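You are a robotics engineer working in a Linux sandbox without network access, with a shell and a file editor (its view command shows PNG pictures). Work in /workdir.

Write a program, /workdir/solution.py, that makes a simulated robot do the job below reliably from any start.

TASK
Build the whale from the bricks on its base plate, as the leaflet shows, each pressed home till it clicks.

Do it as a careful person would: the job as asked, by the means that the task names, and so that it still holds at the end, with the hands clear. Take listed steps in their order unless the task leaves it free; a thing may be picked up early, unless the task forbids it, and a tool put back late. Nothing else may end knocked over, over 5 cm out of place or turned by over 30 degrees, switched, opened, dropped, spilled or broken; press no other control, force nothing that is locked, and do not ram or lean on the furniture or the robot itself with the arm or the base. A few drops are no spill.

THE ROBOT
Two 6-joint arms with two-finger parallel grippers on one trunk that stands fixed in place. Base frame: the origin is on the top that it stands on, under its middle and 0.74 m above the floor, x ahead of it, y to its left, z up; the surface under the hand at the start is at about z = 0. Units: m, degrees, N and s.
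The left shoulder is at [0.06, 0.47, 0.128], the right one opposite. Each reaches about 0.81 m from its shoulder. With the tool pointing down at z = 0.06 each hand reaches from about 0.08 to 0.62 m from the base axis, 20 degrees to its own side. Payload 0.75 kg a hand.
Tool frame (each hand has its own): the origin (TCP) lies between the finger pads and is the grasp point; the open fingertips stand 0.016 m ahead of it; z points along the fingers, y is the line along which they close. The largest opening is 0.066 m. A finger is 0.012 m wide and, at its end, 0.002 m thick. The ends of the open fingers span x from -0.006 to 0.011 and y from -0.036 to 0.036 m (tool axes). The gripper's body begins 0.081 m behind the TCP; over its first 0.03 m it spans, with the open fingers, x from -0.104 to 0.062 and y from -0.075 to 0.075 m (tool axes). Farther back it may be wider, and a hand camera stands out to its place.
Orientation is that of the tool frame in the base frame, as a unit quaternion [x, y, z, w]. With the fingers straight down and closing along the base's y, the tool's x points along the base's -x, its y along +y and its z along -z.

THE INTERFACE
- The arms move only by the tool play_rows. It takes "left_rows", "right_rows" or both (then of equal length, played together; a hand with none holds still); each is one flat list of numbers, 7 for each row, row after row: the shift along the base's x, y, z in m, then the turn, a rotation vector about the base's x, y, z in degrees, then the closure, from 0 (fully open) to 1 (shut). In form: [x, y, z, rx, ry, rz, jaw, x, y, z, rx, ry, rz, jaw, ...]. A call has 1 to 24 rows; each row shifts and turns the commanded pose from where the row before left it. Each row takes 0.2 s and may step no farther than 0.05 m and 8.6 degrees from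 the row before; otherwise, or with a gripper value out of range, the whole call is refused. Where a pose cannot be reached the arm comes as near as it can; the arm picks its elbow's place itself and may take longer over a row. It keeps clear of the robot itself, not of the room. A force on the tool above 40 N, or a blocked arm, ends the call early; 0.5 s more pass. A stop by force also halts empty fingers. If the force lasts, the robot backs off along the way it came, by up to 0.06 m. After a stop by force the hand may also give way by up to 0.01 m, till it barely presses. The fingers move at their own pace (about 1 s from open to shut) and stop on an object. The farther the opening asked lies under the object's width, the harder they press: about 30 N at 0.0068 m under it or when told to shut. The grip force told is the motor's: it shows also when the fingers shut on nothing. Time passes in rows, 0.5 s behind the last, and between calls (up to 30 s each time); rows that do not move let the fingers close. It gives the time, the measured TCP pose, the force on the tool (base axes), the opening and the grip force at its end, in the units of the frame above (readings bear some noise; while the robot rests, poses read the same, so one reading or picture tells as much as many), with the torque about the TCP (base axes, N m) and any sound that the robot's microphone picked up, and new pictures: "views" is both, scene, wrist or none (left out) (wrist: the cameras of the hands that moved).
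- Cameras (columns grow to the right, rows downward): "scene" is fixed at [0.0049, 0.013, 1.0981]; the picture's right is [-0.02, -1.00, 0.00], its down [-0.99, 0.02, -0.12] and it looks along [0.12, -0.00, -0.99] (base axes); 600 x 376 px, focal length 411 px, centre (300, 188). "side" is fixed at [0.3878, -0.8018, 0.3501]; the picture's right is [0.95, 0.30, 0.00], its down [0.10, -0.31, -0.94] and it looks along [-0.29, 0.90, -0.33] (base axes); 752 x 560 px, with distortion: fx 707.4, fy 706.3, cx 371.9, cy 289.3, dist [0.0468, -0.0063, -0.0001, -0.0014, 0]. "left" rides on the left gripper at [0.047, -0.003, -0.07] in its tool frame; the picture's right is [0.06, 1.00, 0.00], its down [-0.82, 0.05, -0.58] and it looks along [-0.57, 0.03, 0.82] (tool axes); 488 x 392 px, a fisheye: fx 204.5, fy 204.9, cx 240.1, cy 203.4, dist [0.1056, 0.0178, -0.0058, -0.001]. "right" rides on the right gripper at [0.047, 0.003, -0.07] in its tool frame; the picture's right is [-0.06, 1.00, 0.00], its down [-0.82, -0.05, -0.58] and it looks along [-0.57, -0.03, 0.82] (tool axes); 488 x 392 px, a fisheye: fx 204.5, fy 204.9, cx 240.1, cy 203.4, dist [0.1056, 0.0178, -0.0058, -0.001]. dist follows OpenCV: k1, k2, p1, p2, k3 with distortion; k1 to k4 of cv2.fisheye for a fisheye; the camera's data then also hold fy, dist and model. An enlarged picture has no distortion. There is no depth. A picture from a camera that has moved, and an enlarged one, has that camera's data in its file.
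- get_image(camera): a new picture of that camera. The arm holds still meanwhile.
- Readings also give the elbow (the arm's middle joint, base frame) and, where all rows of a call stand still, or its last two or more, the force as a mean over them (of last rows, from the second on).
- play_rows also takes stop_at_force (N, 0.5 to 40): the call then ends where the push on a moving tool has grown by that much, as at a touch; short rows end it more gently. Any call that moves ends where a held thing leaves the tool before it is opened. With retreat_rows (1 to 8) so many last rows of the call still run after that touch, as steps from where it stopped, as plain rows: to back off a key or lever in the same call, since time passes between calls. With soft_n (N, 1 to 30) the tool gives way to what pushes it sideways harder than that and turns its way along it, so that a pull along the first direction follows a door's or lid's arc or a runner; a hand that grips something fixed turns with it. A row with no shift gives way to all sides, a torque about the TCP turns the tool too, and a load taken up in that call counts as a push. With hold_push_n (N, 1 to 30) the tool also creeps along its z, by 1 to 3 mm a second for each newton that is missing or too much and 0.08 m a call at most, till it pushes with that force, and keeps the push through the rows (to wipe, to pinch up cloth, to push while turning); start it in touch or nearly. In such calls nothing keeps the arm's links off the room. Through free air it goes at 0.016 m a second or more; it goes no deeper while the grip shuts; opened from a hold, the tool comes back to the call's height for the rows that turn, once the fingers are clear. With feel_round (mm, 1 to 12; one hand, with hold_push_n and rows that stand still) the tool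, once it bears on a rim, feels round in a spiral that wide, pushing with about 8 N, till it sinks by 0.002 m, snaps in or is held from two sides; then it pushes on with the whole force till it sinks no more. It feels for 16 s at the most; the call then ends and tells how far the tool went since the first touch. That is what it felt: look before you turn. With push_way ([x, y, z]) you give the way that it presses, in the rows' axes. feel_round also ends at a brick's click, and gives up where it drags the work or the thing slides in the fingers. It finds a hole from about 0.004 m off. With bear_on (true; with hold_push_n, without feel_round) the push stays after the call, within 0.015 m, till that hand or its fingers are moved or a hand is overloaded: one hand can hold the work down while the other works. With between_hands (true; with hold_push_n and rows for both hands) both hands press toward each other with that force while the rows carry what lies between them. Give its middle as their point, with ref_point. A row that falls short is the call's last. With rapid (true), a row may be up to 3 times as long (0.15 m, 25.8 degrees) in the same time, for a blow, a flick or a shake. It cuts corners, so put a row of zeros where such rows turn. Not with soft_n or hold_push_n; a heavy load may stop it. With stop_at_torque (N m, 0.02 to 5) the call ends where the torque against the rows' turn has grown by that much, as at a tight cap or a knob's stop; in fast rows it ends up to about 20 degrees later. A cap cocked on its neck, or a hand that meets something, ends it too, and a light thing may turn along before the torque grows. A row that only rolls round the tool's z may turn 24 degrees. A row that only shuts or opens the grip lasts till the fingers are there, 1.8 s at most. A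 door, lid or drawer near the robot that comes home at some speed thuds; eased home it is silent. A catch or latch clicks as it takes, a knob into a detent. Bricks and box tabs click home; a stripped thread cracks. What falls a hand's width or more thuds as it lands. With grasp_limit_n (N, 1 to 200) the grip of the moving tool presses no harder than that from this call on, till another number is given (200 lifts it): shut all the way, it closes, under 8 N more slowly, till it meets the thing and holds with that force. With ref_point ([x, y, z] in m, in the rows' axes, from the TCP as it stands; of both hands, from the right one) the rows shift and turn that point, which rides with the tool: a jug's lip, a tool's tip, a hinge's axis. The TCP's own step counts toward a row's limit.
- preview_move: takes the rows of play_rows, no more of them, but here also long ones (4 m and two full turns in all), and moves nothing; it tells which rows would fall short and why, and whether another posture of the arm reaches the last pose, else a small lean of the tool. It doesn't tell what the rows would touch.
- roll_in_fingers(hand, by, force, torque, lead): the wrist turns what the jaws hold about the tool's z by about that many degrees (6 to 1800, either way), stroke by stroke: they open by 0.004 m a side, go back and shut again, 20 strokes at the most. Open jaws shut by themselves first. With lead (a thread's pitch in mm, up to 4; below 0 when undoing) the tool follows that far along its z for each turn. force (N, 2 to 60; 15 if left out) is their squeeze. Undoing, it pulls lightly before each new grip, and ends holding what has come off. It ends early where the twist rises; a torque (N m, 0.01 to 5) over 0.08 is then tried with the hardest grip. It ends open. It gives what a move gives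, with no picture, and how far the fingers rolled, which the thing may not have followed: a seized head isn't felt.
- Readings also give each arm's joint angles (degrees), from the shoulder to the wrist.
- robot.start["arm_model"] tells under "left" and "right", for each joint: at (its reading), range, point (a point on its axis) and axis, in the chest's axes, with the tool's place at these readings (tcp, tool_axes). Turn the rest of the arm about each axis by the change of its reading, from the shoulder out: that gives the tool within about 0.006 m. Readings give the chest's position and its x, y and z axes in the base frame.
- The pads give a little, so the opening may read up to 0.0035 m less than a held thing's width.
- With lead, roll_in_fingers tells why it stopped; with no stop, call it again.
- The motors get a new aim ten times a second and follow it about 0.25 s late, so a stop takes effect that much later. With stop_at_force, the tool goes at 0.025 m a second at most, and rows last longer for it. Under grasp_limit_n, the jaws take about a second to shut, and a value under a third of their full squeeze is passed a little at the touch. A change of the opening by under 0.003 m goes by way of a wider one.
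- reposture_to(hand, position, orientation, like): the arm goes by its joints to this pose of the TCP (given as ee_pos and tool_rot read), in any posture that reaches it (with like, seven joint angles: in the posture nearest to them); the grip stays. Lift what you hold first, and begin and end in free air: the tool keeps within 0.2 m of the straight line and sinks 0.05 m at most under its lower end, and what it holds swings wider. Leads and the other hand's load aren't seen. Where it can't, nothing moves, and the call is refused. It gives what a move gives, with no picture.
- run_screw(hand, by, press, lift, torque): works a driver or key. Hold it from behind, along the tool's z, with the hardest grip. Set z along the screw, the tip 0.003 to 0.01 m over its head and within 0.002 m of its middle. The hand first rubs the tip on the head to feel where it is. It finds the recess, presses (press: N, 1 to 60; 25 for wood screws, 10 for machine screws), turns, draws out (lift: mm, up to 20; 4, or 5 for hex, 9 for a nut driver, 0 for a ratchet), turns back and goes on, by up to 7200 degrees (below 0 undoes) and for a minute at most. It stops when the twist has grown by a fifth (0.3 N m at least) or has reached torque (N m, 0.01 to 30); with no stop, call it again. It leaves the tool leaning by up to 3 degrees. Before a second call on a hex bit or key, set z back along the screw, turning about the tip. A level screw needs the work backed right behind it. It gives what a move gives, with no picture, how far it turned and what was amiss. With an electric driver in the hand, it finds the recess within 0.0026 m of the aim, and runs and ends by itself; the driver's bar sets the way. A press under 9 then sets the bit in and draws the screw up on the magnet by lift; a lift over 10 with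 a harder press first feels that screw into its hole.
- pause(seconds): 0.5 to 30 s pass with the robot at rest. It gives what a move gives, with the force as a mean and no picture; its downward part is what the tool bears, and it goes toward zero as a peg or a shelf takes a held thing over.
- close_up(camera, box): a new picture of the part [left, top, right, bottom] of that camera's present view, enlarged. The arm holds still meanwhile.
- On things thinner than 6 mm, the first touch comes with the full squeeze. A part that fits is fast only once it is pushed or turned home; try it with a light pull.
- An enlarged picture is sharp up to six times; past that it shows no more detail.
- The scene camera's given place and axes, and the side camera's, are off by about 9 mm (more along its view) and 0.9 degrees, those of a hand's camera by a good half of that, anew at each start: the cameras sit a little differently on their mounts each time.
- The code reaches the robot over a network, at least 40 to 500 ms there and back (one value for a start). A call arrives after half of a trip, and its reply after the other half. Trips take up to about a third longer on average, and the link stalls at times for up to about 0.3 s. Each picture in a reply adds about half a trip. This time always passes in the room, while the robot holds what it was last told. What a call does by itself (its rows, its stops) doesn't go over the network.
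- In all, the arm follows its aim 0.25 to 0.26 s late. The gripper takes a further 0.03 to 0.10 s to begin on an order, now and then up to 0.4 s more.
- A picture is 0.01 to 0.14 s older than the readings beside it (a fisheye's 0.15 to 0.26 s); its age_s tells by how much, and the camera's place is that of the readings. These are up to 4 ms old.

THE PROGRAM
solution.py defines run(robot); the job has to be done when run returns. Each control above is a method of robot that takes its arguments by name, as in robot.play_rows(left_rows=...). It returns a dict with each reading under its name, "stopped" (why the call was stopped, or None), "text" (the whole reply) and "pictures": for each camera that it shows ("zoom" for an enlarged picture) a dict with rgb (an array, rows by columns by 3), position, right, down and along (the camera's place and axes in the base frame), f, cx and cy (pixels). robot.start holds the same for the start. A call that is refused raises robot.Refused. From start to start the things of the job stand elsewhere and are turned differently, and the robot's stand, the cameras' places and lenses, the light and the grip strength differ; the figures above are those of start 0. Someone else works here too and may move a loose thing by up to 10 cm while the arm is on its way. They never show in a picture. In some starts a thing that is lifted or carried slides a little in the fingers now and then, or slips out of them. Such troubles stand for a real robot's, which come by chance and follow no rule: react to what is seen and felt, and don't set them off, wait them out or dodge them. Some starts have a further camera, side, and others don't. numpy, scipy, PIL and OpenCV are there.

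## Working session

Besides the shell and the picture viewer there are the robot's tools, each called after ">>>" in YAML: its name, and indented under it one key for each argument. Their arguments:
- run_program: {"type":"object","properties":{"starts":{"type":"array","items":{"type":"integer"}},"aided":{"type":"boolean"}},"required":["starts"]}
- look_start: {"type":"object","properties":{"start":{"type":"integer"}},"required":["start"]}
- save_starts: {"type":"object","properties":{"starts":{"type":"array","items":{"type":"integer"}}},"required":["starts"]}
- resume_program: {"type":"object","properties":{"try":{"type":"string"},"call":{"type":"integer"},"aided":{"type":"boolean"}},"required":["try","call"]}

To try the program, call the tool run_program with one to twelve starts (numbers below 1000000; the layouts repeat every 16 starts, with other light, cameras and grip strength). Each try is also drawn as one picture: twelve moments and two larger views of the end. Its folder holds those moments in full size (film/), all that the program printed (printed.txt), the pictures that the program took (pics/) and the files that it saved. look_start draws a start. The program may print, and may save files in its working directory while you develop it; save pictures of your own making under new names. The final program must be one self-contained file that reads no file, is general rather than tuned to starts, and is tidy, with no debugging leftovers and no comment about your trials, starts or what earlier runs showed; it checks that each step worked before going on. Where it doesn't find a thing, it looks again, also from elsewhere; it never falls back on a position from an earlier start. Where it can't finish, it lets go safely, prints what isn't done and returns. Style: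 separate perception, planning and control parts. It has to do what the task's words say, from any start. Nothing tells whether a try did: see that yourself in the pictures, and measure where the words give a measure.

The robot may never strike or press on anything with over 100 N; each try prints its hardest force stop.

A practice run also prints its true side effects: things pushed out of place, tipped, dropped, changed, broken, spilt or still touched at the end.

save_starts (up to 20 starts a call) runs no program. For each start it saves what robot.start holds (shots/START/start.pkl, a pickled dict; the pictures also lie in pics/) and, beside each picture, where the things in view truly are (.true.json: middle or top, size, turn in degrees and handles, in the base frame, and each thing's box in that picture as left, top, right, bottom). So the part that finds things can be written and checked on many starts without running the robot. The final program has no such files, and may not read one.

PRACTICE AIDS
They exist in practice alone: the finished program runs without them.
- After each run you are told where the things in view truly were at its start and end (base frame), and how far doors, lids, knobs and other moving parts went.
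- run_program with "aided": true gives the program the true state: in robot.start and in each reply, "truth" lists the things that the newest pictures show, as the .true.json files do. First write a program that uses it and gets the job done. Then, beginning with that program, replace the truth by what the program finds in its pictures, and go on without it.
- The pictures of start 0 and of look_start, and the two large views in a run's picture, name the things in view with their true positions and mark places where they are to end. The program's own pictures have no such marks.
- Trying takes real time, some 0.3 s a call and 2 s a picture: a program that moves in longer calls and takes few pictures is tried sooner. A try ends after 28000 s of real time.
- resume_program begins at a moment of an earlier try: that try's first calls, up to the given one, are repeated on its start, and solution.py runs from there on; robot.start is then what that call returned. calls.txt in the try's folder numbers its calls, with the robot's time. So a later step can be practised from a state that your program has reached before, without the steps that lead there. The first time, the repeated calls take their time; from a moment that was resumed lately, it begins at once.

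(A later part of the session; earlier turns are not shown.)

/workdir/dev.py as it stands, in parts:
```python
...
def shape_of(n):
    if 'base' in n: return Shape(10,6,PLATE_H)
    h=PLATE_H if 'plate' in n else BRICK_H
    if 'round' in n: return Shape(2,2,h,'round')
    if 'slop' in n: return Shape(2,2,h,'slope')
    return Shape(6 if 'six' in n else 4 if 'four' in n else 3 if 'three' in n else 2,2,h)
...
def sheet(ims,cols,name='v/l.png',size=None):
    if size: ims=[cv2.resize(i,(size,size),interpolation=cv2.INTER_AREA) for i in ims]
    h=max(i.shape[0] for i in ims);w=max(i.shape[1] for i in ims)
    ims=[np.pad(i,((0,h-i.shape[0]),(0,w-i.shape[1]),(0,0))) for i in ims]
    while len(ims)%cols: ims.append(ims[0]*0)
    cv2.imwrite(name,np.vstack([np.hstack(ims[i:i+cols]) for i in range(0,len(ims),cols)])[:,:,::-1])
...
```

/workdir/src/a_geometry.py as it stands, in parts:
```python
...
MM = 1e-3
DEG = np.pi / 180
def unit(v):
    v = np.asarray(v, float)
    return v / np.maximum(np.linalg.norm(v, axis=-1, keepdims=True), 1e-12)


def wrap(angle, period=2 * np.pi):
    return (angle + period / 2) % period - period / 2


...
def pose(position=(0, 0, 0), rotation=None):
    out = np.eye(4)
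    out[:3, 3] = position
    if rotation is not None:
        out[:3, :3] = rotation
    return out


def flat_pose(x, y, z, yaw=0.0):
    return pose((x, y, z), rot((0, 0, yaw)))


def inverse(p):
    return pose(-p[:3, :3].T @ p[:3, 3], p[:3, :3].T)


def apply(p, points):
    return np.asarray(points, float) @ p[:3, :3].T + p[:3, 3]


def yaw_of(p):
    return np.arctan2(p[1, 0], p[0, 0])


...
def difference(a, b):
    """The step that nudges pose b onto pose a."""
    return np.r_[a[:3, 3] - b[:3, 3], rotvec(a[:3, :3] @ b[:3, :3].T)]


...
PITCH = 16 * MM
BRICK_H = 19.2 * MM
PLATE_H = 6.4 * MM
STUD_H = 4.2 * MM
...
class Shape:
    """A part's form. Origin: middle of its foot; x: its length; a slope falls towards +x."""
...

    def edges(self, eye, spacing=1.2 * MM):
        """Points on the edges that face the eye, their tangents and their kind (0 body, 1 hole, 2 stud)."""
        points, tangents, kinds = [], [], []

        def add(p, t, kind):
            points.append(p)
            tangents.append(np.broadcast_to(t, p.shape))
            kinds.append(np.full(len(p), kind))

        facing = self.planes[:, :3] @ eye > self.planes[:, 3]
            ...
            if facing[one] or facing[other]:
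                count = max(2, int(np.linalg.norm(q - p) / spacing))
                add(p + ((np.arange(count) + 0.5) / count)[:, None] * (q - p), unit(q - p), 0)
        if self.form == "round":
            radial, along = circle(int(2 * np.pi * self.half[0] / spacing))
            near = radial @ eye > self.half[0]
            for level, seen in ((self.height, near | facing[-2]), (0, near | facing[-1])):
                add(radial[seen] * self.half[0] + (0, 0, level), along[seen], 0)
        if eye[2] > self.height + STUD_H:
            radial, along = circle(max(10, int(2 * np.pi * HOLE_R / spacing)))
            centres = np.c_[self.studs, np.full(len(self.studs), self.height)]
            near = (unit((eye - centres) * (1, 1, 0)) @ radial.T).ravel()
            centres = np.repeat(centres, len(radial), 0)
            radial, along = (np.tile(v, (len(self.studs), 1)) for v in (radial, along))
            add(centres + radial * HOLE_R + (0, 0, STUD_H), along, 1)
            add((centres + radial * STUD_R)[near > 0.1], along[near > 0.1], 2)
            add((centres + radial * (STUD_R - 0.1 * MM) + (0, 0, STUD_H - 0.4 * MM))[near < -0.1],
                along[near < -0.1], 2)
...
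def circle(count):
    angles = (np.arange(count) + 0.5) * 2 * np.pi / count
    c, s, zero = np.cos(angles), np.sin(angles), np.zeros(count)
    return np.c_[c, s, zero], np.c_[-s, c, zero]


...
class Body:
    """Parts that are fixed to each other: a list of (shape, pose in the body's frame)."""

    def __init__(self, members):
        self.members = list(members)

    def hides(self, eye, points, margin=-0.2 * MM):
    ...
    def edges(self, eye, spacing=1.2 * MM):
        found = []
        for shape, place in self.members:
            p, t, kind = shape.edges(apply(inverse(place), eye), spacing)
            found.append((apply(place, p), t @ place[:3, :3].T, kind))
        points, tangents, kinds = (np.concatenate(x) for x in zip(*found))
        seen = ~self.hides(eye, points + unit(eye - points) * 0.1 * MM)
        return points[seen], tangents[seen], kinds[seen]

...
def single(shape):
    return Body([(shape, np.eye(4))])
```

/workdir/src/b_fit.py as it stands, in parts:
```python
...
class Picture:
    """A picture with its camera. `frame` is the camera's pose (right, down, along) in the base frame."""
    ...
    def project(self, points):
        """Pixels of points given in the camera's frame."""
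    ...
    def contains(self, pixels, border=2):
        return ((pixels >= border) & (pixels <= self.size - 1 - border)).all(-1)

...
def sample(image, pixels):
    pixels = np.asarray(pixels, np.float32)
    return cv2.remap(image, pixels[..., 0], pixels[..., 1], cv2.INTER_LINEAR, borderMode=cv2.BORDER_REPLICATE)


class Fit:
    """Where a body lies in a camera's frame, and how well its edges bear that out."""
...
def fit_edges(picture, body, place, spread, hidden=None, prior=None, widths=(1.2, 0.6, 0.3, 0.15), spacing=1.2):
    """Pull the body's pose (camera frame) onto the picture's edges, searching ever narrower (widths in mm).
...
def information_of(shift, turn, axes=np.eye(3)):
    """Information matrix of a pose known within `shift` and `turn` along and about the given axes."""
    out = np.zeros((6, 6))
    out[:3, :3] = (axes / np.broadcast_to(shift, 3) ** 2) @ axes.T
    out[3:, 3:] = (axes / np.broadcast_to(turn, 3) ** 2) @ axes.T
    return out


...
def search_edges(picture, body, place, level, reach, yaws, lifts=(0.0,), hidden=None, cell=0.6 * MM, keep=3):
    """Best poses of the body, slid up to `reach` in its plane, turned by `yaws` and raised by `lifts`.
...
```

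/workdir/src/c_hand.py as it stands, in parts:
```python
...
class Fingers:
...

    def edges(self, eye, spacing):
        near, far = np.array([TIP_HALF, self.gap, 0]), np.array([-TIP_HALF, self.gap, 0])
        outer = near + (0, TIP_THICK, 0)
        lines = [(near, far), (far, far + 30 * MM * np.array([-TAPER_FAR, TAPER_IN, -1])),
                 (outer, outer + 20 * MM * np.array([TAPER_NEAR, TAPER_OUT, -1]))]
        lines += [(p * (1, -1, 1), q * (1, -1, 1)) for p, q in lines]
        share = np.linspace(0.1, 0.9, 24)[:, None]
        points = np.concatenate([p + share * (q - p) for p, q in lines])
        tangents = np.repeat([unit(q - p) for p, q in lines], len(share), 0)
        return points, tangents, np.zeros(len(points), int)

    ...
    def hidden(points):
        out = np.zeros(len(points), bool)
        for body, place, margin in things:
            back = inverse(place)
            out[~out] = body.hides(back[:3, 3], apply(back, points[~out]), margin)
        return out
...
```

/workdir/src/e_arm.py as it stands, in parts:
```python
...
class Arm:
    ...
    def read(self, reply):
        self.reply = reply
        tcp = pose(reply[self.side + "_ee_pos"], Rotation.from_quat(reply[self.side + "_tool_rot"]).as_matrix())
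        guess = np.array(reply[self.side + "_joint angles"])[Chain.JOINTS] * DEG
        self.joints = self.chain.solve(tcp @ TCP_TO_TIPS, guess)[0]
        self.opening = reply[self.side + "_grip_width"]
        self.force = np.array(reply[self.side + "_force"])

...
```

View /workdir/v/l.png

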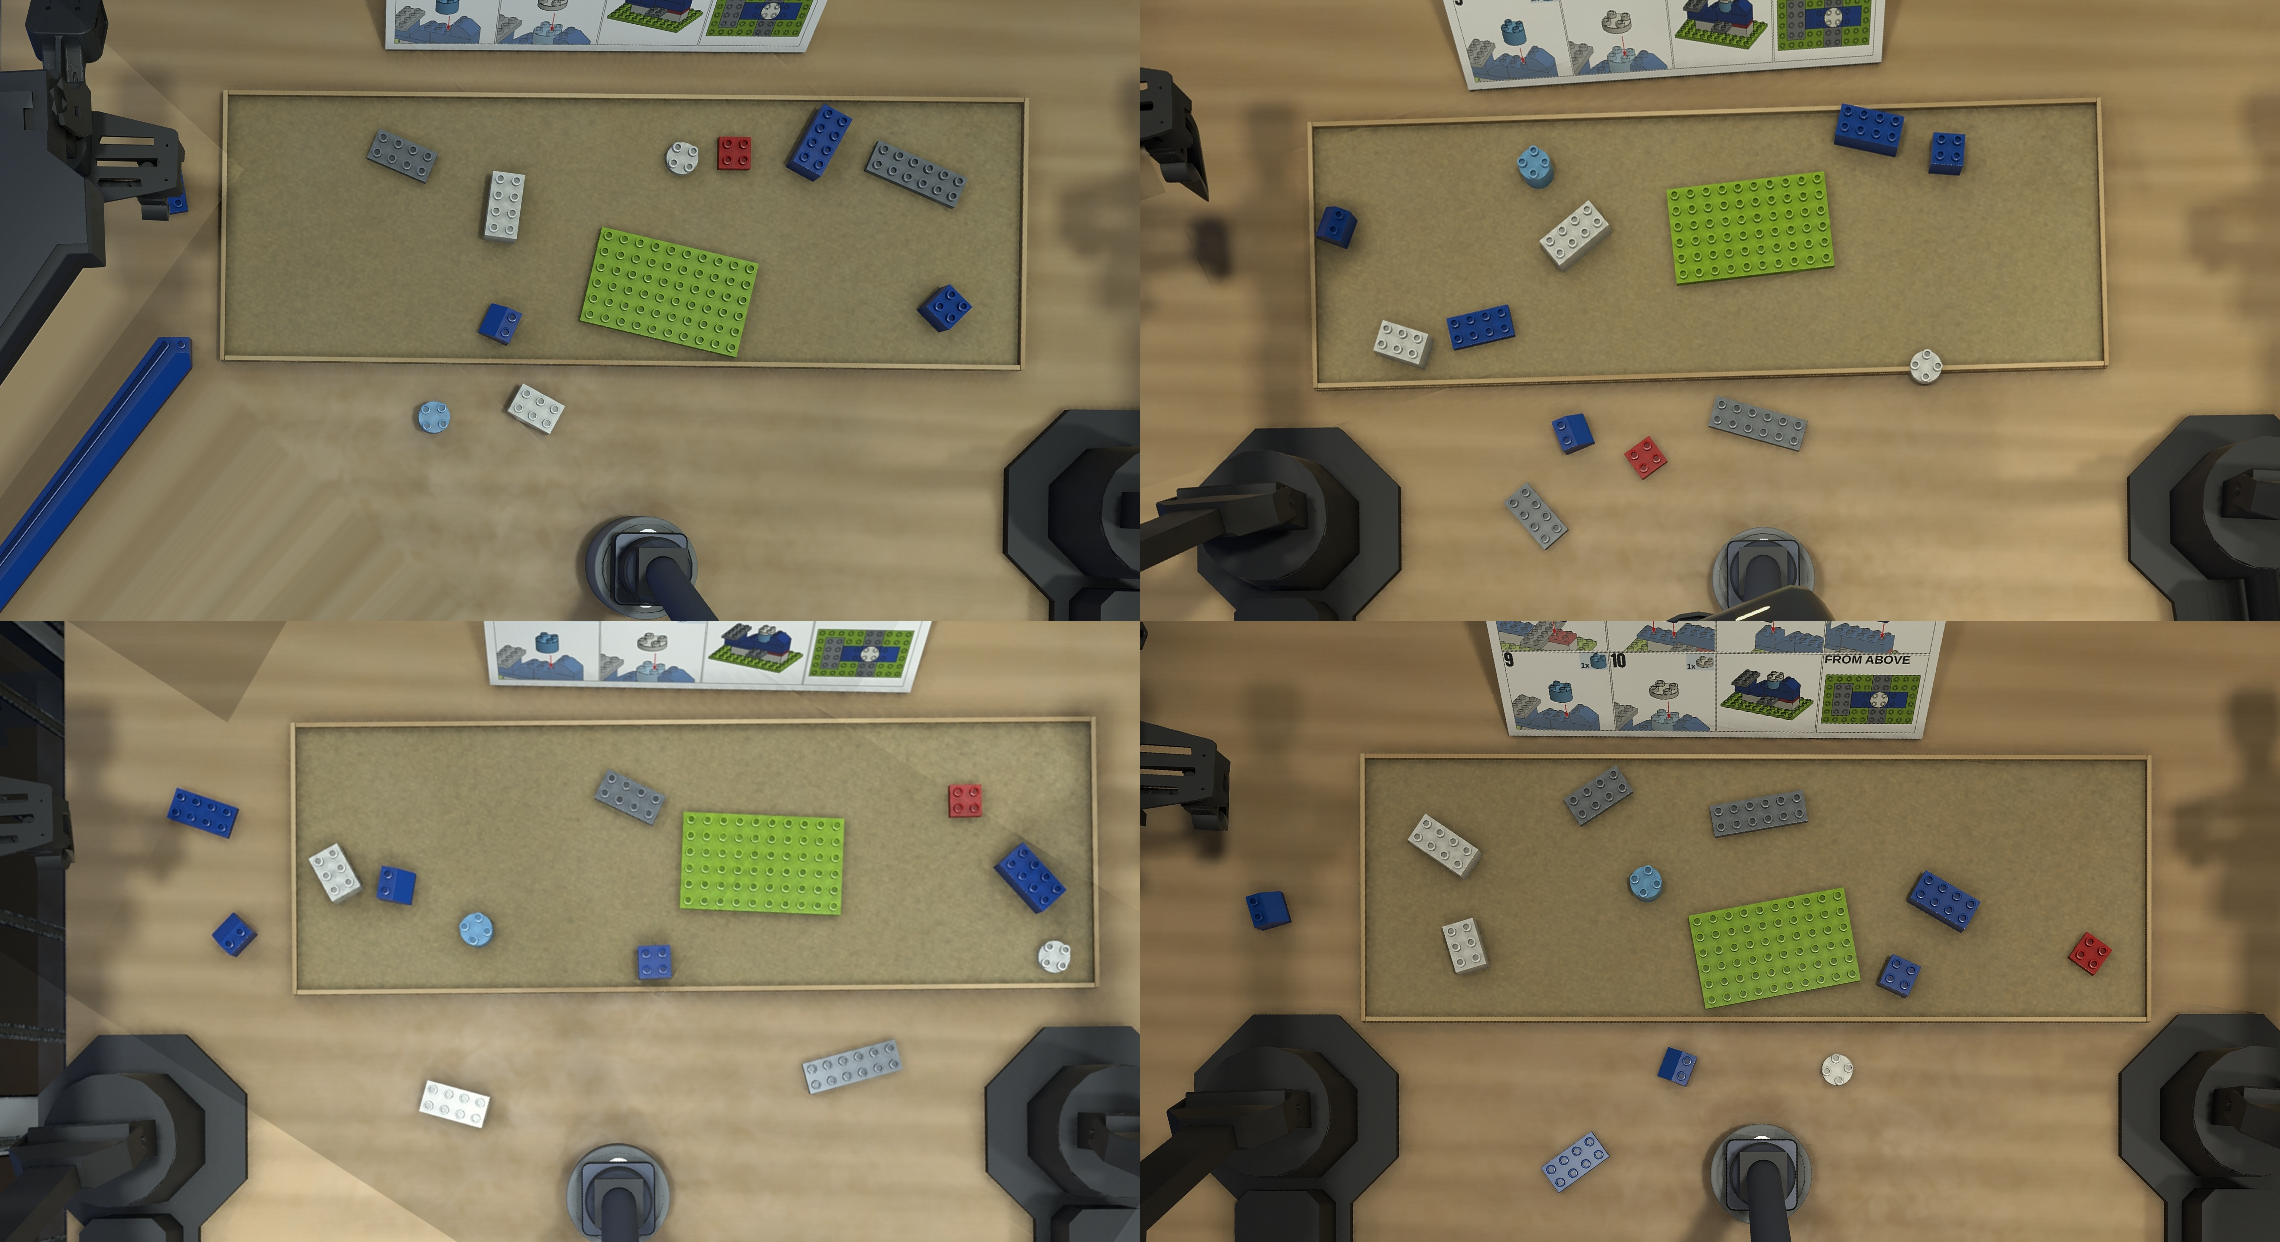

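```bash
cd /workdir && python - <<'EOF'
import re
s=open('src/a_geometry.py').read()
s=s.replace('''    def edges(self, eye, spacing=1.2 * MM):
        """Points on the edges that face the eye,''','''    def edges(self, eye, spacing, with_studs=True):
        """Points on the edges that face the eye,''')
s=s.replace("        if eye[2] > self.height + STUD_H:\n            radial, along = circle(max","        if with_studs and eye[2] > self.height + STUD_H:\n            radial, along = circle(max")
s=s.replace('''    def __init__(self, members):
        self.members = list(members)
''','''    def __init__(self, members, with_studs=True):
        self.members, self.with_studs = list(members), with_studs

    def outline(self):
        """The same body, matched by its faces' edges alone: these do not repeat as the studs do."""
        return Body(self.members, False)
''')
s=s.replace("def edges(self, eye, spacing=1.2 * MM):\n        found","def edges(self, eye, spacing):\n        found")
s=s.replace("shape.edges(apply(inverse(place), eye), spacing)","shape.edges(apply(inverse(place), eye), spacing, self.with_studs)")
s+='''

class Board:
    """The building board: a shallow tray with a rim. Origin: middle of its foot; x: its length."""

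    HALF = np.array([400 * MM, 135 * MM])
    FLOOR, RIM_TOP, RIM_WIDTH = 8 * MM, 14 * MM, 5 * MM
    SIGNS = np.array([(-1, -1), (1, -1), (1, 1), (-1, 1)])

    def corners(self):
        return np.c_[self.SIGNS * self.HALF, np.full(4, self.RIM_TOP)]

    def edges(self, eye, spacing):
        points, tangents = [], []
        for inset in (0, self.RIM_WIDTH):
            ring = np.c_[self.SIGNS * (self.HALF - inset), np.full(4, self.RIM_TOP)]
            for p, q in zip(ring, np.roll(ring, 1, 0)):
                points.append(np.linspace(p, q, int(np.linalg.norm(q - p) / spacing)))
                tangents.append(np.broadcast_to(unit(q - p), points[-1].shape))
        points = np.concatenate(points)
        return points, np.concatenate(tangents), np.zeros(len(points), int)


class Kind:
    """A sort of part. `tint` is the class that its colour falls in."""

    def __init__(self, name, tint, shape):
        self.name, self.tint, self.shape, self.body = name, tint, shape, single(shape)


BASE_PLATE = Kind("base plate", "green", Shape(10, 6, PLATE_H))
WHITE_2X3 = Kind("white 2x3 brick", "plain", Shape(3, 2, BRICK_H))
WHITE_2X4 = Kind("white 2x4 brick", "plain", Shape(4, 2, BRICK_H))
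GREY_2X6 = Kind("grey 2x6 plate", "plain", Shape(6, 2, PLATE_H))
GREY_2X4 = Kind("grey 2x4 plate", "plain", Shape(4, 2, PLATE_H))
WHITE_ROUND = Kind("white round plate", "plain", Shape(2, 2, PLATE_H, "round"))
RED_2X2 = Kind("red 2x2 plate", "red", Shape(2, 2, PLATE_H))
BLUE_PLATE = Kind("blue 2x4 plate", "blue", Shape(4, 2, PLATE_H))
BLUE_2X4 = Kind("blue 2x4 brick", "blue", Shape(4, 2, BRICK_H))
BLUE_2X2 = Kind("blue 2x2 brick", "blue", Shape(2, 2, BRICK_H))
BLUE_SLOPE = Kind("blue sloped brick", "blue", Shape(2, 2, BRICK_H, "slope"))
BLUE_ROUND = Kind("light blue round brick", "blue", Shape(2, 2, BRICK_H, "round"))


class Step:
    """A part and its seat on the base plate: its middle's column, the plates' heights under it, its turn."""

    def __init__(self, kind, column, level, turn=0):
        self.kind = kind
        self.seat = flat_pose((column - 4.5) * PITCH, 0, level * PLATE_H, turn * DEG)


# The whale in the leaflet's order. Every part is centred across the base plate; the tail is at column 1.
LEAFLET = [
    Step(WHITE_2X4, 6.5, 1), Step(WHITE_2X3, 3.0, 1),
    Step(GREY_2X6, 5.5, 4, 90),
    Step(BLUE_PLATE, 2.5, 4), Step(RED_2X2, 7.5, 4),
    Step(BLUE_2X4, 6.5, 5),
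    Step(BLUE_SLOPE, 3.5, 5, 180), Step(BLUE_2X2, 1.5, 5),
    Step(GREY_2X4, 1.5, 8, 90),
    Step(BLUE_SLOPE, 7.5, 8),
    Step(BLUE_ROUND, 5.5, 8),
    Step(WHITE_ROUND, 5.5, 11),
]
LOOSE_KINDS = list(dict.fromkeys(step.kind for step in LEAFLET))
'''
open('src/a_geometry.py','w').write(s)
EOF
cat > src/d_scan.py <<'EOF'


# =============================================================================
# Perception: finding the board, the base plate and the loose parts in a picture
# =============================================================================

WORK_AREA = np.array([[-0.12, -0.62], [0.56, 0.66]])
GROUND_LEVEL = 15 * MM
LEAST_PATCH = 300 * MM ** 2


class Ground:
    """A picture laid out on the table's plane, with its cells sorted by tint."""

    CELL = 1.25 * MM

    def __init__(self, picture, hidden=None, area=WORK_AREA):
        self.picture, self.origin = picture, area[0]
        self.eye = picture.frame[:3, 3]
        x, y = (np.arange(low, high, self.CELL) for low, high in area.T)
        self.points = np.dstack([*np.meshgrid(x, y), np.full((len(y), len(x)), GROUND_LEVEL)])
        seen = apply(inverse(picture.frame), self.points)
        pixels = picture.project(seen)
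        self.visible = picture.contains(pixels) & (seen[..., 2] > 0)
        if hidden is not None:
            coarse = self.visible[::3, ::3].copy()
            coarse[coarse] = ~hidden(seen[::3, ::3][coarse])
            self.visible &= np.repeat(np.repeat(coarse, 3, 0), 3, 1)[:len(y), :len(x)]
        tone = np.log(cv2.GaussianBlur(sample(picture.rgb, pixels).astype(np.float32), (0, 0), 1.0) + 6)
        red, blue, light = tone[..., 0] - tone[..., 1], tone[..., 2] - tone[..., 1], tone.mean(2)
        tan = self.visible & (red > -0.05) & (red < 0.5) & (blue > -0.9) & (blue < -0.15)
        usual = [np.median(v[tan]) if tan.any() else 0.0 for v in (red, blue, light)]
        red, blue, self.light = red - usual[0], blue - usual[1], light - usual[2]
        is_red = red > 0.33 + 0.1 * np.minimum(self.light, 0) ** 2
        is_blue = (blue - red > 0.93) & (red < -0.25)
        is_plain = (blue - 0.5 * red > 0.30) & (self.light > -0.75) & ~is_red & ~is_blue
        self.tints = {"red": is_red & (blue > 0), "blue": is_blue, "plain": is_plain,
                      "green": (red < -0.22) & (blue < -0.1)}
        self.bare = self.visible & tan & ~np.any(list(self.tints.values()), 0)

    def cells(self, points):
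        """Where points (base frame) appear on the plane, as columns and rows."""
        rays = points - self.eye
        flat = self.eye[:2] + rays[..., :2] * (GROUND_LEVEL - self.eye[2]) / rays[..., 2:]
        return (flat - self.origin) / self.CELL

    def silhouette(self, body, place):
        corners = apply(place, body.corners())
        hull = cv2.convexHull(np.round(self.cells(np.r_[corners, corners + (0, 0, STUD_H / 2)])).astype(np.int32))
        return cv2.fillConvexPoly(np.zeros(self.visible.shape, np.uint8), hull, 1) > 0

    def patches(self, mask):
        """The connected pieces of a mask, without specks and threads."""
        mask = (mask & self.visible).astype(np.uint8)
        mask = cv2.morphologyEx(mask, cv2.MORPH_CLOSE, np.ones((3, 3), np.uint8))
        mask = cv2.morphologyEx(mask, cv2.MORPH_OPEN, np.ones((7, 7), np.uint8))
        count, labels, stats, _ = cv2.connectedComponentsWithStats(mask)
        return [labels == k for k in range(1, count) if stats[k, cv2.CC_STAT_AREA] * self.CELL ** 2 > LEAST_PATCH]

    def middle(self, patch, height):
        """The point at that height which is seen in the middle of the patch."""
        ray = self.points[patch].mean(0) - self.eye
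        return self.eye + ray * (height - self.eye[2]) / ray[2]


def fit_standing(picture, body, place, level, reach, yaws, hidden=None, lifts=(0.0,), cell=0.8 * MM,
                 height_spread=3 * MM, keep=2):
    """Best fit of a body that stands upright near `place` (base frame). The fit's pose is in the camera's frame."""
    start = inverse(picture.frame) @ place
    spread = information_of((10 * MM, 10 * MM, height_spread), (1.5 * DEG, 1.5 * DEG, 10 * DEG), start[:3, :3])
    found = search_edges(picture, body, start, level, reach, yaws, lifts, hidden, cell, keep)
    return max((fit_edges(picture, body, p, spread, hidden) for _, p in found), key=lambda fit: fit.score)


def upright(place, z=None):
    return flat_pose(place[0, 3], place[1, 3], place[2, 3] if z is None else z, yaw_of(place))


def find_board(picture):
    """The board's pose, with its y pointing away from the robot, and the score of the match."""
    place = flat_pose(*WORK_AREA.mean(0), 0, -np.pi / 2)
    for cell, reach, turn, step in ((4 * MM, 0.2, 30, 1.0), (1.2 * MM, 0.012, 1.2, 0.2)):
        score, found = search_edges(picture, Board(), inverse(picture.frame) @ place, Board.RIM_TOP, reach,
                                    np.arange(-turn, turn + step / 2, step) * DEG, cell=cell, keep=1)[0]
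        place = picture.frame @ found
    return place, score


def floor_at(board, point):
    inside = (np.abs(apply(inverse(board), point)[:2]) < Board.HALF).all()
    return Board.FLOOR if inside else 0.0


def fit_assembly(picture, body, place, reach, yaws, hidden=None, lifts=(0.0,)):
    """Fit of the base plate with all that is on it. Its score leans on the outline, which tells the right stud."""
    start = inverse(picture.frame) @ place
    spread = information_of((10 * MM, 10 * MM, 5 * MM), (2 * DEG, 2 * DEG, 10 * DEG), start[:3, :3])
    fits = []
    for _, found in search_edges(picture, body.outline(), start, PLATE_H, reach, yaws, lifts, hidden, 1.2 * MM):
        if all(np.linalg.norm(difference(found, fit.pose)[:2]) > 4 * MM for fit in fits):
            fit = fit_edges(picture, body, found, spread, hidden, widths=(1.5, 0.7, 0.3), spacing=1.8)
            fit.score = (fit.score + fit.kind_scores[0]) / 2
            fits.append(fit)
    return max(fits, key=lambda fit: fit.score)


def find_assembly(ground, body, hidden=None):
    """Look for the base plate wherever the picture is green."""
    green = cv2.morphologyEx(ground.tints["green"].astype(np.uint8), cv2.MORPH_CLOSE, np.ones((41, 41), np.uint8))
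    best = Fit(np.eye(4))
    for patch in sorted(ground.patches(green > 0), key=np.sum)[-2:]:
        if patch.sum() * ground.CELL ** 2 < 0.3 * 4 * np.prod(BASE_PLATE.shape.half):
            continue
        middle, sides, angle = cv2.minAreaRect(ground.points[patch][:, :2].astype(np.float32))
        yaw = (angle + 90 * (sides[0] < sides[1])) * DEG
        for turn in (0, np.pi)[:len(body.members)]:
            fit = fit_assembly(ground.picture, body, flat_pose(*middle, Board.FLOOR, yaw + turn), 25 * MM,
                               np.arange(-6, 7, 2) * DEG, hidden)
            best = max(best, fit, key=lambda item: item.score)
    return best


class Sighting:
    """A loose part as it was seen: for each kind that it may be, a score and a pose."""

    SURE = 1.15

    def __init__(self, tint, middle, guesses, whole):
        self.tint, self.guesses, self.whole = tint, guesses, whole
        self.kind = max(guesses, key=lambda kind: guesses[kind][0], default=None)
        self.score, self.pose = guesses[self.kind] if guesses else (0.0, pose(middle))
        self.known = self.score > self.SURE

    def doubt(self, kind):
        """How much worse the given kind fits than the best one."""
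        return max(self.score, self.SURE + 0.2) - self.guesses.get(kind, (0.0,))[0]


def identify(ground, patch, tint, board, hidden):
    """Try every kind of that tint on a patch; the score adds the fit of the edges to that of the silhouette."""
    area = patch.sum() * ground.CELL ** 2
    rim = cv2.dilate(patch.astype(np.uint8), np.ones((7, 7), np.uint8)) > 0
    whole = ground.visible[rim].mean() > 0.97
    guesses = {}
    for kind in LOOSE_KINDS:
        shape = kind.shape
        floor = floor_at(board, ground.middle(patch, GROUND_LEVEL))
        place = pose(np.r_[ground.middle(patch, floor + 0.6 * shape.height)[:2], floor])
        share = area / (ground.silhouette(kind.body, place).sum() * ground.CELL ** 2 + 1e-9)
        if kind.tint != tint or share < (0.55 if whole else 0.3) or share > 3.2:
            continue
        yaws = np.arange(0, shape.symmetry - 1e-3, min(12 * DEG, 3.5 * MM / shape.half[0]))
        reach = 8 * MM if whole and share < 1.4 else 30 * MM
        fit = fit_standing(ground.picture, kind.body, place, shape.height, reach, yaws, hidden)
        place = ground.picture.frame @ fit.pose
        outline = ground.silhouette(kind.body, place) & ground.visible
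        overlap = (outline & patch).sum() / max((outline | patch).sum(), 1)
        filled = (outline & patch).sum() / max(outline.sum(), 1)
        light = np.median(ground.light[patch])
        shade = np.clip(light - 0.15, -0.2, 0.2) * {"white": 0.4, "grey": -0.4}.get(kind.name.split()[0], 0)
        guesses[kind] = (fit.score + (overlap + filled) / 2 + shade, upright(place))
    return Sighting(tint, ground.middle(patch, GROUND_LEVEL), guesses, whole)


def find_parts(ground, board, hidden=None, wanted=lambda point: True):
    """Sightings of all the loose parts in the picture."""
    sightings = []
    for tint in ("red", "blue", "plain"):
        patches = ground.patches(ground.tints[tint])
        while patches:
            patch = patches.pop()
            middle = ground.middle(patch, GROUND_LEVEL)
            around = cv2.dilate(patch.astype(np.uint8), np.ones((11, 11), np.uint8)) > patch
            on_table = (ground.bare | ground.tints["green"])[around].mean() > 0.3
            behind = apply(inverse(board), middle)[1] > Board.HALF[1] + 10 * MM
            if patch.sum() * ground.CELL ** 2 > 0.009 or behind or not on_table or not wanted(middle):
                continue
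            sighting = identify(ground, patch, tint, board, hidden)
            sightings.append(sighting)
            if sighting.known:
                taken = ground.silhouette(sighting.kind.body, sighting.pose).astype(np.uint8)
                patches += ground.patches(patch & ~(cv2.dilate(taken, np.ones((5, 5), np.uint8)) > 0))
    return sightings
EOF
cat >> dev.py <<'EOF'
def mosaic(L):
    d=dict(L['scene']);z=4
    im=cv2.resize(d['rgb'],None,fx=z,fy=z,interpolation=cv2.INTER_CUBIC)
    for b,t in L['tiles']:
        part=im[b[1]*z:b[3]*z,b[0]*z:b[2]*z]
        part[:]=np.clip(t['rgb']*(part.mean((0,1))/t['rgb'].mean((0,1))),0,255)
    d.update(rgb=im,f=d['f']*z,cx=d['cx']*z,cy=d['cy']*z)
    return Picture(d)
def kind_of(n):
    s=shape_of(n)
    for k in LOOSE_KINDS+[BASE_PLATE]:
        if (k.shape.columns,k.shape.height,k.shape.form)==(s.columns,s.height,s.form) and (k.name.split()[0]==n.split()[0] or 'base' in n): return k
def tints(g):
    im=np.zeros(g.visible.shape+(3,),np.uint8);im[g.bare]=(90,70,30)
    for t,c in (('plain',(255,255,255)),('blue',(0,80,255)),('red',(255,0,0)),('green',(0,200,0))): im[g.tints[t]&g.visible]=c
    return im.transpose(1,0,2)[::-1,::-1]
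EOF
cat > t8.py <<'EOF'
from dev import *
import sys
from multiprocessing import Pool
cv2.setNumThreads(1)
def one(k):
    L=pickle.load(open(f'runs/017_start{k}/log.pkl','rb'));p=mosaic(L);t0=time.time()
    T=[t for t in L['truth']+L['start']['truth'] if any(w in t['name'] for w in ('brick','plate'))]
    bd,s=find_board(p);t1=time.time();g=Ground(p);f=find_assembly(g,BASE_PLATE.body);B=p.frame@f.pose;t2=time.time()
    S=find_parts(g,bd)
    b=[t for t in T if 'base' in t['name']][0];off=np.array(b['centre'][:2])-B[:2,3]
    o='%d board %.2f %s %.1f base %.2f off %s dyaw %.1f t %.1f %.1f %.1f n%d\n  '%(k,s,(bd[:2,3]+off)*1e3,yaw_of(bd)/DEG,f.score,off*1e3,wrap(yaw_of(B)-b['yaw']*DEG,np.pi)/DEG,t1-t0,t2-t1,time.time()-t2,len(S))
    for x in S:
        t=min(T,key=lambda t:np.linalg.norm(np.array(t['centre'][:2])-x.pose[:2,3]-off));d=np.linalg.norm(np.array(t['centre'][:2])-x.pose[:2,3]-off)
        sc=sorted([v[0] for v in x.guesses.values()]+[0,0]);kk=kind_of(t['name'])
        if x.kind is kk and d<.02: o+=' %.2f/%.2f/%.0f'%(x.score,x.score-sc[-2],d*1e3)
        else: o+=' [%s %s %.2f vs %s %.2f d%.0f %s]'%(x.tint,x.kind and x.kind.name,x.score,kk.name,x.guesses.get(kk,(0,))[0],d*1e3,x.pose[:2,3])
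    return o,cv2.resize(tints(g),None,fx=.4,fy=.4,interpolation=cv2.INTER_AREA)
R=Pool(2).map(one,(16,18,20,21,22,24,26,28,29,31))
for o,_ in R: print(o)
sheet([r[1] for r in R],3)
EOF
export OMP_NUM_THREADS=1 OPENBLAS_NUM_THREADS=1; python t8.py
```

```text
16 board 0.78 [282.24  21.98] -90.4 base 0.64 off [-3.29 -2.25] dyaw -0.4 t 2.3 0.9 17.7 n19
   1.43/1.43/4 1.37/0.16/1 1.34/0.17/1 [blue blue 2x4 plate 1.53 vs blue 2x4 brick 1.49 d1 [ 0.37 -0.05]] 1.36/0.06/3 [plain grey 2x6 plate 0.90 vs blue 2x4 plate 0.00 d248 [-0.1   0.48]] [plain grey 2x4 plate 0.69 vs blue sloped brick 0.00 d126 [0.1  0.47]] [plain grey 2x6 plate 0.87 vs blue 2x4 plate 0.00 d148 [0.06 0.39]] 1.54/0.34/1 [plain grey 2x4 plate 1.60 vs blue 2x4 plate 0.00 d2 [-0.01  0.26]] [plain white round plate 1.69 vs light blue round brick 0.00 d2 [0.07 0.2 ]] 1.41/0.17/2 1.58/0.10/2 1.50/1.50/1 1.38/0.16/2 [plain grey 2x6 plate 0.96 vs blue 2x2 brick 0.00 d175 [ 0.06 -0.38]] [plain white round plate 0.46 vs blue 2x2 brick 0.00 d191 [ 0.15 -0.45]] [plain grey 2x6 plate 0.85 vs red 2x2 plate 0.00 d319 [ 0.28 -0.62]] [plain grey 2x6 plate 1.04 vs blue 2x2 brick 0.00 d439 [-0.07 -0.62]]
18 board 0.82 [336.16  20.77] -89.8 base 0.80 off [  8.96 -14.03] dyaw -0.4 t 2.5 1.0 14.8 n18
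   1.44/1.44/0 1.45/0.32/4 1.48/0.13/3 1.49/0.13/2 1.31/1.31/1 1.40/0.08/1 1.41/0.02/3 [plain grey 2x6 plate 0.89 vs blue sloped brick 0.00 d114 [0.05 0.4 ]] 1.63/0.26/1 1.47/0.10/3 1.41/0.16/2 [plain None 0.00 vs white 2x4 brick 0.00 d220 [-0.11  0.15]] 1.60/0.23/1 1.42/1.42/1 [plain grey 2x6 plate 0.94 vs blue 2x4 brick 0.00 d147 [ 0.04 -0.37]] [plain grey 2x6 plate 0.72 vs blue 2x4 brick 0.00 d298 [ 0.1  -0.53]] [plain grey 2x4 plate 0.71 vs white round plate 0.49 d328 [ 0.43 -0.6 ]] [plain grey 2x6 plate 0.86 vs blue 2x2 brick 0.00 d319 [ 0.24 -0.61]]
20 board 0.74 [285.57   6.68] -90.2 base 0.71 off [-7.23 -0.52] dyaw 0.5 t 2.1 1.2 14.4 n18
   1.50/1.50/2 1.40/0.22/1 1.31/1.31/1 1.25/0.24/1 1.31/0.01/1 [blue blue 2x4 plate 1.46 vs blue 2x4 brick 1.45 d0 [ 0.28 -0.18]] [plain grey 2x6 plate 1.01 vs white 2x3 brick 0.56 d195 [0.06 0.38]] [plain white 2x3 brick 1.49 vs white 2x4 brick 1.48 d4 [0.34 0.32]] 1.47/0.17/1 [plain grey 2x4 plate 1.45 vs blue 2x4 plate 0.00 d2 [0.02 0.19]] 1.59/0.40/1 1.64/0.22/1 [plain grey 2x6 plate 0.66 vs white round plate 0.00 d134 [-0.02 -0.04]] 1.41/1.41/0 [plain None 0.00 vs red 2x2 plate 0.00 d328 [-0.09 -0.41]] [plain grey 2x6 plate 0.90 vs red 2x2 plate 0.00 d172 [ 0.06 -0.38]] [plain grey 2x6 plate 0.67 vs red 2x2 plate 0.00 d301 [-0.04 -0.46]] [plain grey 2x6 plate 0.71 vs red 2x2 plate 0.00 d290 [ 0.31 -0.61]]
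21 board 0.75 [338.71 -81.69] -89.8 base 0.77 off [ 4.71 15.11] dyaw 0.2 t 2.0 0.7 11.0 n17
   1.34/1.34/3 1.39/0.28/3 1.33/0.28/4 1.41/0.05/3 1.19/1.19/5 [blue blue 2x4 plate 1.29 vs blue 2x4 brick 1.25 d14 [ 0.36 -0.42]] [plain None 0.00 vs grey 2x4 plate 0.00 d337 [-0.11  0.39]] 1.54/0.39/6 1.31/0.07/5 1.40/0.08/4 [plain None 0.00 vs blue sloped brick 0.00 d266 [-0.11  0.17]] [plain white round plate 1.40 vs blue 2x2 brick 0.00 d5 [ 0.09 -0.2 ]] 1.37/1.37/8 1.54/0.21/5 [plain grey 2x6 plate 0.90 vs grey 2x6 plate 0.90 d106 [ 0.06 -0.41]] [plain white round plate 0.64 vs grey 2x6 plate 0.00 d223 [ 0.1  -0.58]] [plain grey 2x4 plate 0.84 vs blue 2x4 brick 0.00 d209 [ 0.44 -0.6 ]]
22 board 0.81 [283.52 -26.16] -88.8 base 0.76 off [-23.76 -33.49] dyaw 1.0 t 1.9 0.7 10.2 n17
   1.47/1.47/5 1.44/0.31/9 [blue None 0.00 vs blue sloped brick 0.00 d11 [0.05 0.25]] 1.54/0.21/4 1.36/0.06/3 1.48/0.00/7 1.40/0.18/6 [plain None 0.00 vs blue sloped brick 0.00 d13 [0.04 0.27]] 1.44/0.10/6 1.58/0.40/6 [plain white round plate 1.66 vs light blue round brick 0.00 d7 [0.06 0.1 ]] [plain grey 2x6 plate 0.69 vs light blue round brick 0.00 d69 [0.04 0.04]] [plain grey 2x4 plate 0.70 vs light blue round brick 0.00 d201 [-0.13  0.03]] 1.32/1.32/3 1.56/0.17/5 [plain white round plate 0.36 vs blue 2x4 brick 0.00 d321 [ 0.25 -0.63]] [plain None 0.00 vs blue 2x4 brick 0.00 d337 [-0.11 -0.43]]
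24 board 0.81 [336.83  18.15] -90.8 base 0.72 off [ 6.06 19.54] dyaw -0.4 t 2.2 1.0 7.7 n14
   1.62/1.62/6 [blue light blue round brick 1.12 vs blue sloped brick 0.00 d7 [0.21 0.45]] 1.56/0.28/4 1.49/0.11/6 1.48/0.10/6 1.65/0.39/6 [plain white round plate 1.64 vs light blue round brick 0.00 d5 [0.14 0.19]] 1.48/0.02/4 1.42/0.19/2 [plain white round plate 0.44 vs white 2x3 brick 0.00 d237 [-0.06 -0.03]] 1.42/1.42/5 [plain grey 2x6 plate 1.01 vs white 2x3 brick 0.00 d260 [-0.11  0.03]] 1.60/0.19/5 [plain white round plate 0.66 vs blue 2x2 brick 0.00 d215 [ 0.14 -0.5 ]]
26 board 0.85 [341.49   6.95] -91.8 base 0.59 off [17.53 -7.85] dyaw -1.3 t 2.0 0.5 11.4 n15
   1.30/0.23/7 [blue None 0.00 vs blue sloped brick 0.00 d7 [0.24 0.32]] [blue blue 2x4 plate 1.30 vs blue 2x4 brick 1.28 d12 [ 0.39 -0.26]] [plain white round plate 0.65 vs blue sloped brick 0.00 d200 [0.34 0.67]] [plain white round plate 1.23 vs white 2x3 brick 0.00 d10 [0.24 0.47]] [plain grey 2x6 plate 0.92 vs white 2x3 brick 0.66 d197 [0.05 0.4 ]] 1.46/0.09/7 [plain None 0.00 vs blue sloped brick 0.00 d10 [0.25 0.3 ]] [plain grey 2x4 plate 1.63 vs blue 2x4 plate 0.00 d2 [0.34 0.21]] [plain white 2x3 brick 1.14 vs white 2x4 brick 0.00 d6 [0.23 0.03]] 1.39/0.13/6 [plain white round plate 1.32 vs blue 2x2 brick 0.00 d9 [ 0.33 -0.14]] [plain white 2x3 brick 0.57 vs light blue round brick 0.00 d351 [-0.12 -0.14]] [plain None 0.00 vs white round plate 0.00 d412 [-0.11 -0.38]] [plain grey 2x6 plate 0.78 vs white round plate 0.00 d326 [ 0.07 -0.53]]
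28 board 0.75 [335.85  53.76] -88.4 base 0.75 off [21.41 -1.13] dyaw 0.3 t 2.0 0.8 11.2 n17
   1.49/1.49/4 1.34/0.33/5 1.40/0.22/3 1.27/1.27/4 1.43/0.25/3 1.56/0.08/3 1.44/0.05/4 [plain None 0.00 vs white 2x3 brick 0.00 d168 [0.08 0.45]] [plain grey 2x6 plate 0.97 vs grey 2x4 plate 0.24 d150 [0.03 0.38]] 1.40/0.10/7 1.52/0.23/4 [plain grey 2x4 plate 0.96 vs grey 2x4 plate 0.96 d173 [-0.12  0.24]] 1.37/0.05/5 1.63/0.22/2 [plain grey 2x6 plate 0.91 vs grey 2x6 plate 0.91 d162 [-0.02  0.01]] 1.43/1.43/3 [plain grey 2x6 plate 0.96 vs grey 2x6 plate 0.96 d303 [-0.12 -0.15]]
29 board 0.76 [334.9  -79.61] -89.4 base 0.64 off [ 8.9  -5.21] dyaw 0.6 t 2.6 1.1 12.6 n16
   1.40/1.40/3 1.43/0.20/7 1.20/0.22/7 1.36/0.12/4 [blue blue sloped brick 1.35 vs blue 2x2 brick 1.30 d1 [ 0.22 -0.03]] 1.38/0.03/5 [plain grey 2x6 plate 0.86 vs blue sloped brick 0.00 d204 [0.05 0.39]] [plain white round plate 1.54 vs light blue round brick 0.00 d3 [0.25 0.14]] [plain None 0.00 vs white 2x4 brick 0.00 d194 [-0.11  0.19]] 1.46/0.25/2 [plain grey 2x4 plate 0.95 vs white 2x4 brick 0.62 d184 [ 0. -0.]] 1.47/0.09/4 [plain grey 2x6 plate 0.93 vs grey 2x6 plate 0.93 d167 [ 0.06 -0.39]] [plain grey 2x4 plate 0.84 vs white round plate 0.59 d161 [ 0.11 -0.54]] [plain grey 2x4 plate 0.84 vs blue 2x4 brick 0.00 d187 [ 0.37 -0.58]] [plain None 0.00 vs blue 2x4 brick 0.00 d223 [ 0.4 -0.6]]
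31 board 0.77 [280.77  72.35] -90.8 base 0.67 off [-26.41  -6.33] dyaw 0.3 t 1.8 0.7 7.8 n13
   1.47/1.47/2 1.36/0.48/10 [blue light blue round brick 0.84 vs blue 2x4 plate 0.00 d5 [0.05 0.17]] [blue blue 2x4 plate 1.49 vs blue 2x4 brick 1.45 d0 [0.21 0.  ]] 1.30/0.29/1 1.35/0.00/2 [plain grey 2x6 plate 1.00 vs light blue round brick 0.00 d144 [0.08 0.39]] [plain None 0.00 vs light blue round brick 0.00 d11 [0.2  0.31]] [plain white 2x3 brick 1.08 vs white 2x4 brick 0.00 d9 [0.4  0.25]] 1.45/0.32/1 [plain white round plate 1.15 vs white 2x3 brick 0.00 d13 [0.43 0.12]] 1.37/1.37/4 1.55/0.17/2
```

View /workdir/v/l.png

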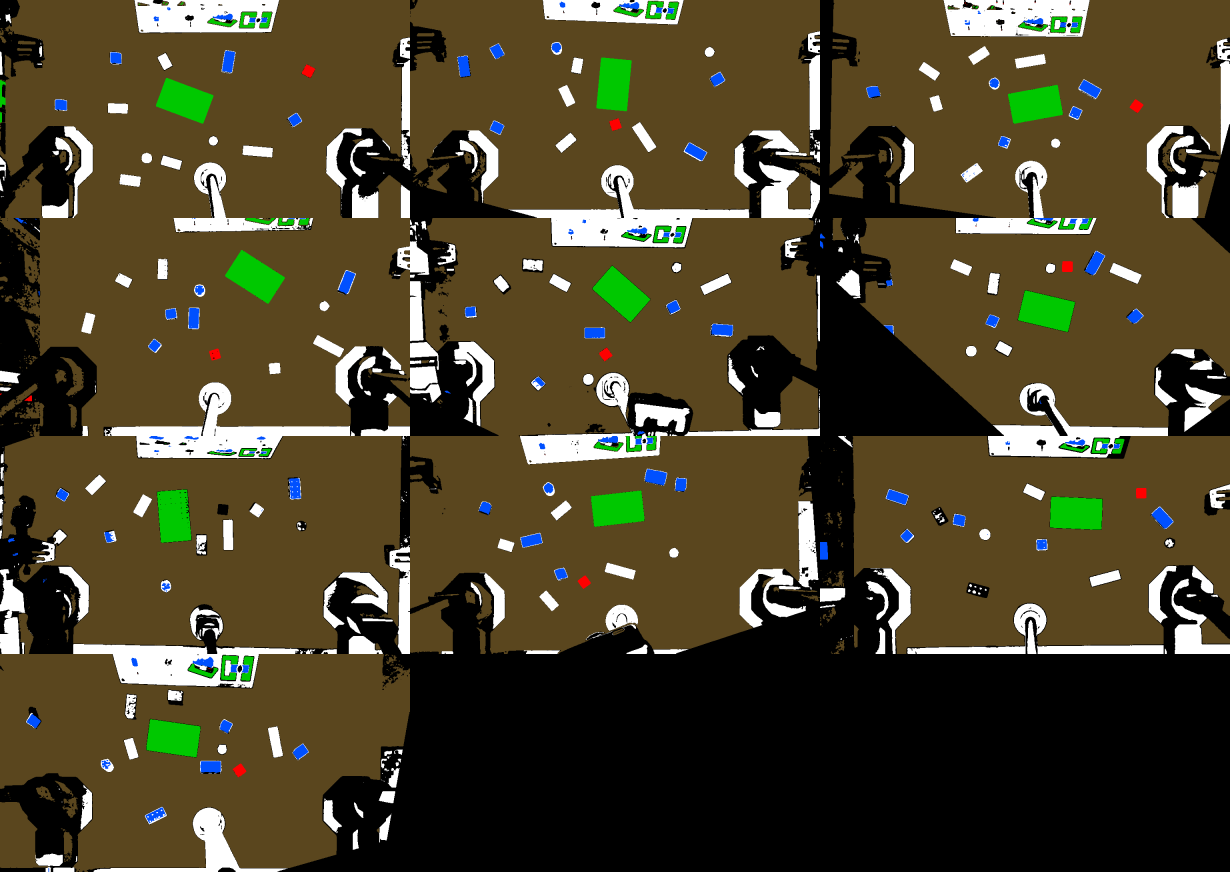

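```bash
cd /workdir && cat > t9.py <<'EOF'
from dev import *
from collections import defaultdict
D=defaultdict(list)
for k in (16,18,20,21,22,24,26,28,29,31):
    L=pickle.load(open(f'runs/017_start{k}/log.pkl','rb'));p=mosaic(L)
    T=[t for t in L['truth'] if any(w in t['name'] for w in ('brick','plate'))]
    g=Ground(p);f=find_assembly(g,BASE_PLATE.body);B=p.frame@f.pose
    b=[t for t in T if 'base' in t['name']][0];off=np.array(b['centre'][:2])-B[:2,3]
    rgb=sample(p.rgb,p.project(apply(inverse(p.frame),g.points)))
    tone=np.log(rgb.astype(np.float32)+6);F=np.dstack([tone[...,0]-tone[...,1],tone[...,2]-tone[...,1],tone.mean(2)])
    us=np.median(F[g.bare],0);F-=us
    inner=g.bare&(g.points[...,0]>.12)&(g.points[...,0]<.42)&(np.abs(g.points[...,1])<.33)
    print(k,'usual',us,'bg u',np.percentile(F[inner][:,0],(1,99)),'v',np.percentile(F[inner][:,1],(1,99)))
    for t in T:
        c=np.r_[np.array(t['centre'][:2])-off,t['centre'][2]];m=np.linalg.norm(g.points[...,:2]-(g.cells(c)*g.CELL+g.origin),axis=2)<.008
        if g.visible[m].all(): D[kind_of(t['name']).name].append(np.median(F[m],0))
D2=defaultdict(list)
for n,v in D.items(): D2[n.split()[0]]+=v
for n,v in D2.items():
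    v=np.array(v);v=v[np.argsort(v[:,0])];print(n,' '.join('%.1f,%.1f,%.1f'%tuple(x) for x in v[np.unique(np.linspace(0,len(v)-1,14).astype(int))]))
EOF
python t9.py
```

```text
16 usual [ 0.21 -0.32  4.59] bg u [-0.06  0.04] v [-0.11  0.07]
18 usual [ 0.18 -0.33  4.57] bg u [-0.06  0.04] v [-0.07  0.08]
20 usual [ 0.16 -0.35  4.68] bg u [-0.07  0.03] v [-0.09  0.08]
21 usual [ 0.17 -0.35  4.85] bg u [-0.05  0.05] v [-0.1   0.07]
22 usual [ 0.09 -0.24  4.56] bg u [-0.06  0.03] v [-0.05  0.05]
24 usual [ 0.08 -0.29  4.75] bg u [-0.05  0.03] v [-0.06  0.08]
26 usual [ 0.1  -0.28  4.71] bg u [-0.06  0.02] v [-0.08  0.04]
28 usual [ 0.15 -0.36  4.66] bg u [-0.07  0.04] v [-0.09  0.07]
29 usual [ 0.1  -0.26  4.73] bg u [-0.05  0.02] v [-0.06  0.08]
31 usual [ 0.09 -0.3   4.75] bg u [-0.07  0.05] v [-0.08  0.04]
base -0.4,-0.9,-0.2 -0.4,-0.8,-0.2 -0.4,-1.0,-0.3 -0.4,-0.6,-0.1 -0.4,-0.9,-0.2 -0.4,-0.7,-0.2 -0.4,-0.9,-0.2 -0.4,-0.7,-0.1 -0.3,-0.6,-0.1 -0.3,-0.2,0.2
white -0.2,0.3,0.6 -0.2,0.3,0.4 -0.2,0.3,0.4 -0.2,0.2,0.2 -0.1,0.2,0.4 -0.1,0.2,0.4 -0.1,0.3,0.4 -0.1,0.2,0.4 -0.1,0.2,0.4 -0.1,0.3,0.6 -0.1,0.2,0.4 -0.1,0.2,0.4 -0.1,0.2,0.4 -0.1,0.2,0.6
grey -0.2,0.3,-0.1 -0.2,0.3,-0.1 -0.2,0.3,-0.1 -0.2,0.3,0.1 -0.2,0.3,-0.0 -0.2,0.3,-0.1 -0.2,0.3,-0.1 -0.2,0.3,-0.1 -0.2,0.3,-0.1 -0.2,0.3,-0.2 -0.2,0.3,0.0 -0.2,0.3,0.2 -0.2,0.3,-0.2 -0.2,0.3,0.3
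red 0.0,0.2,0.5 0.6,0.3,-0.2 0.6,0.2,-0.3 0.7,0.3,-0.4 0.7,0.3,-0.3 0.7,0.2,-0.4 0.8,0.3,-0.4 0.9,0.2,-0.5 1.0,0.2,-0.5 1.0,0.3,-0.5
blue -1.0,1.0,-1.1 -0.9,1.0,-0.6 -0.8,0.9,-0.6 -0.8,1.0,-0.7 -0.7,1.0,-0.7 -0.7,1.0,-0.6 -0.7,0.9,-0.6 -0.6,0.9,-0.5 -0.5,0.9,-0.4 -0.5,0.9,-0.9 -0.4,0.8,-0.3 -0.4,0.8,-0.2 -0.2,0.4,0.2 -0.1,0.3,-0.9
light -0.5,0.5,0.1 -0.5,0.5,0.1 -0.5,0.5,0.1 -0.5,0.5,0.1 -0.5,0.5,0.1 -0.5,0.5,0.1 -0.4,0.4,0.2 -0.4,0.4,0.3 -0.4,0.4,0.2 -0.3,0.4,0.5
```

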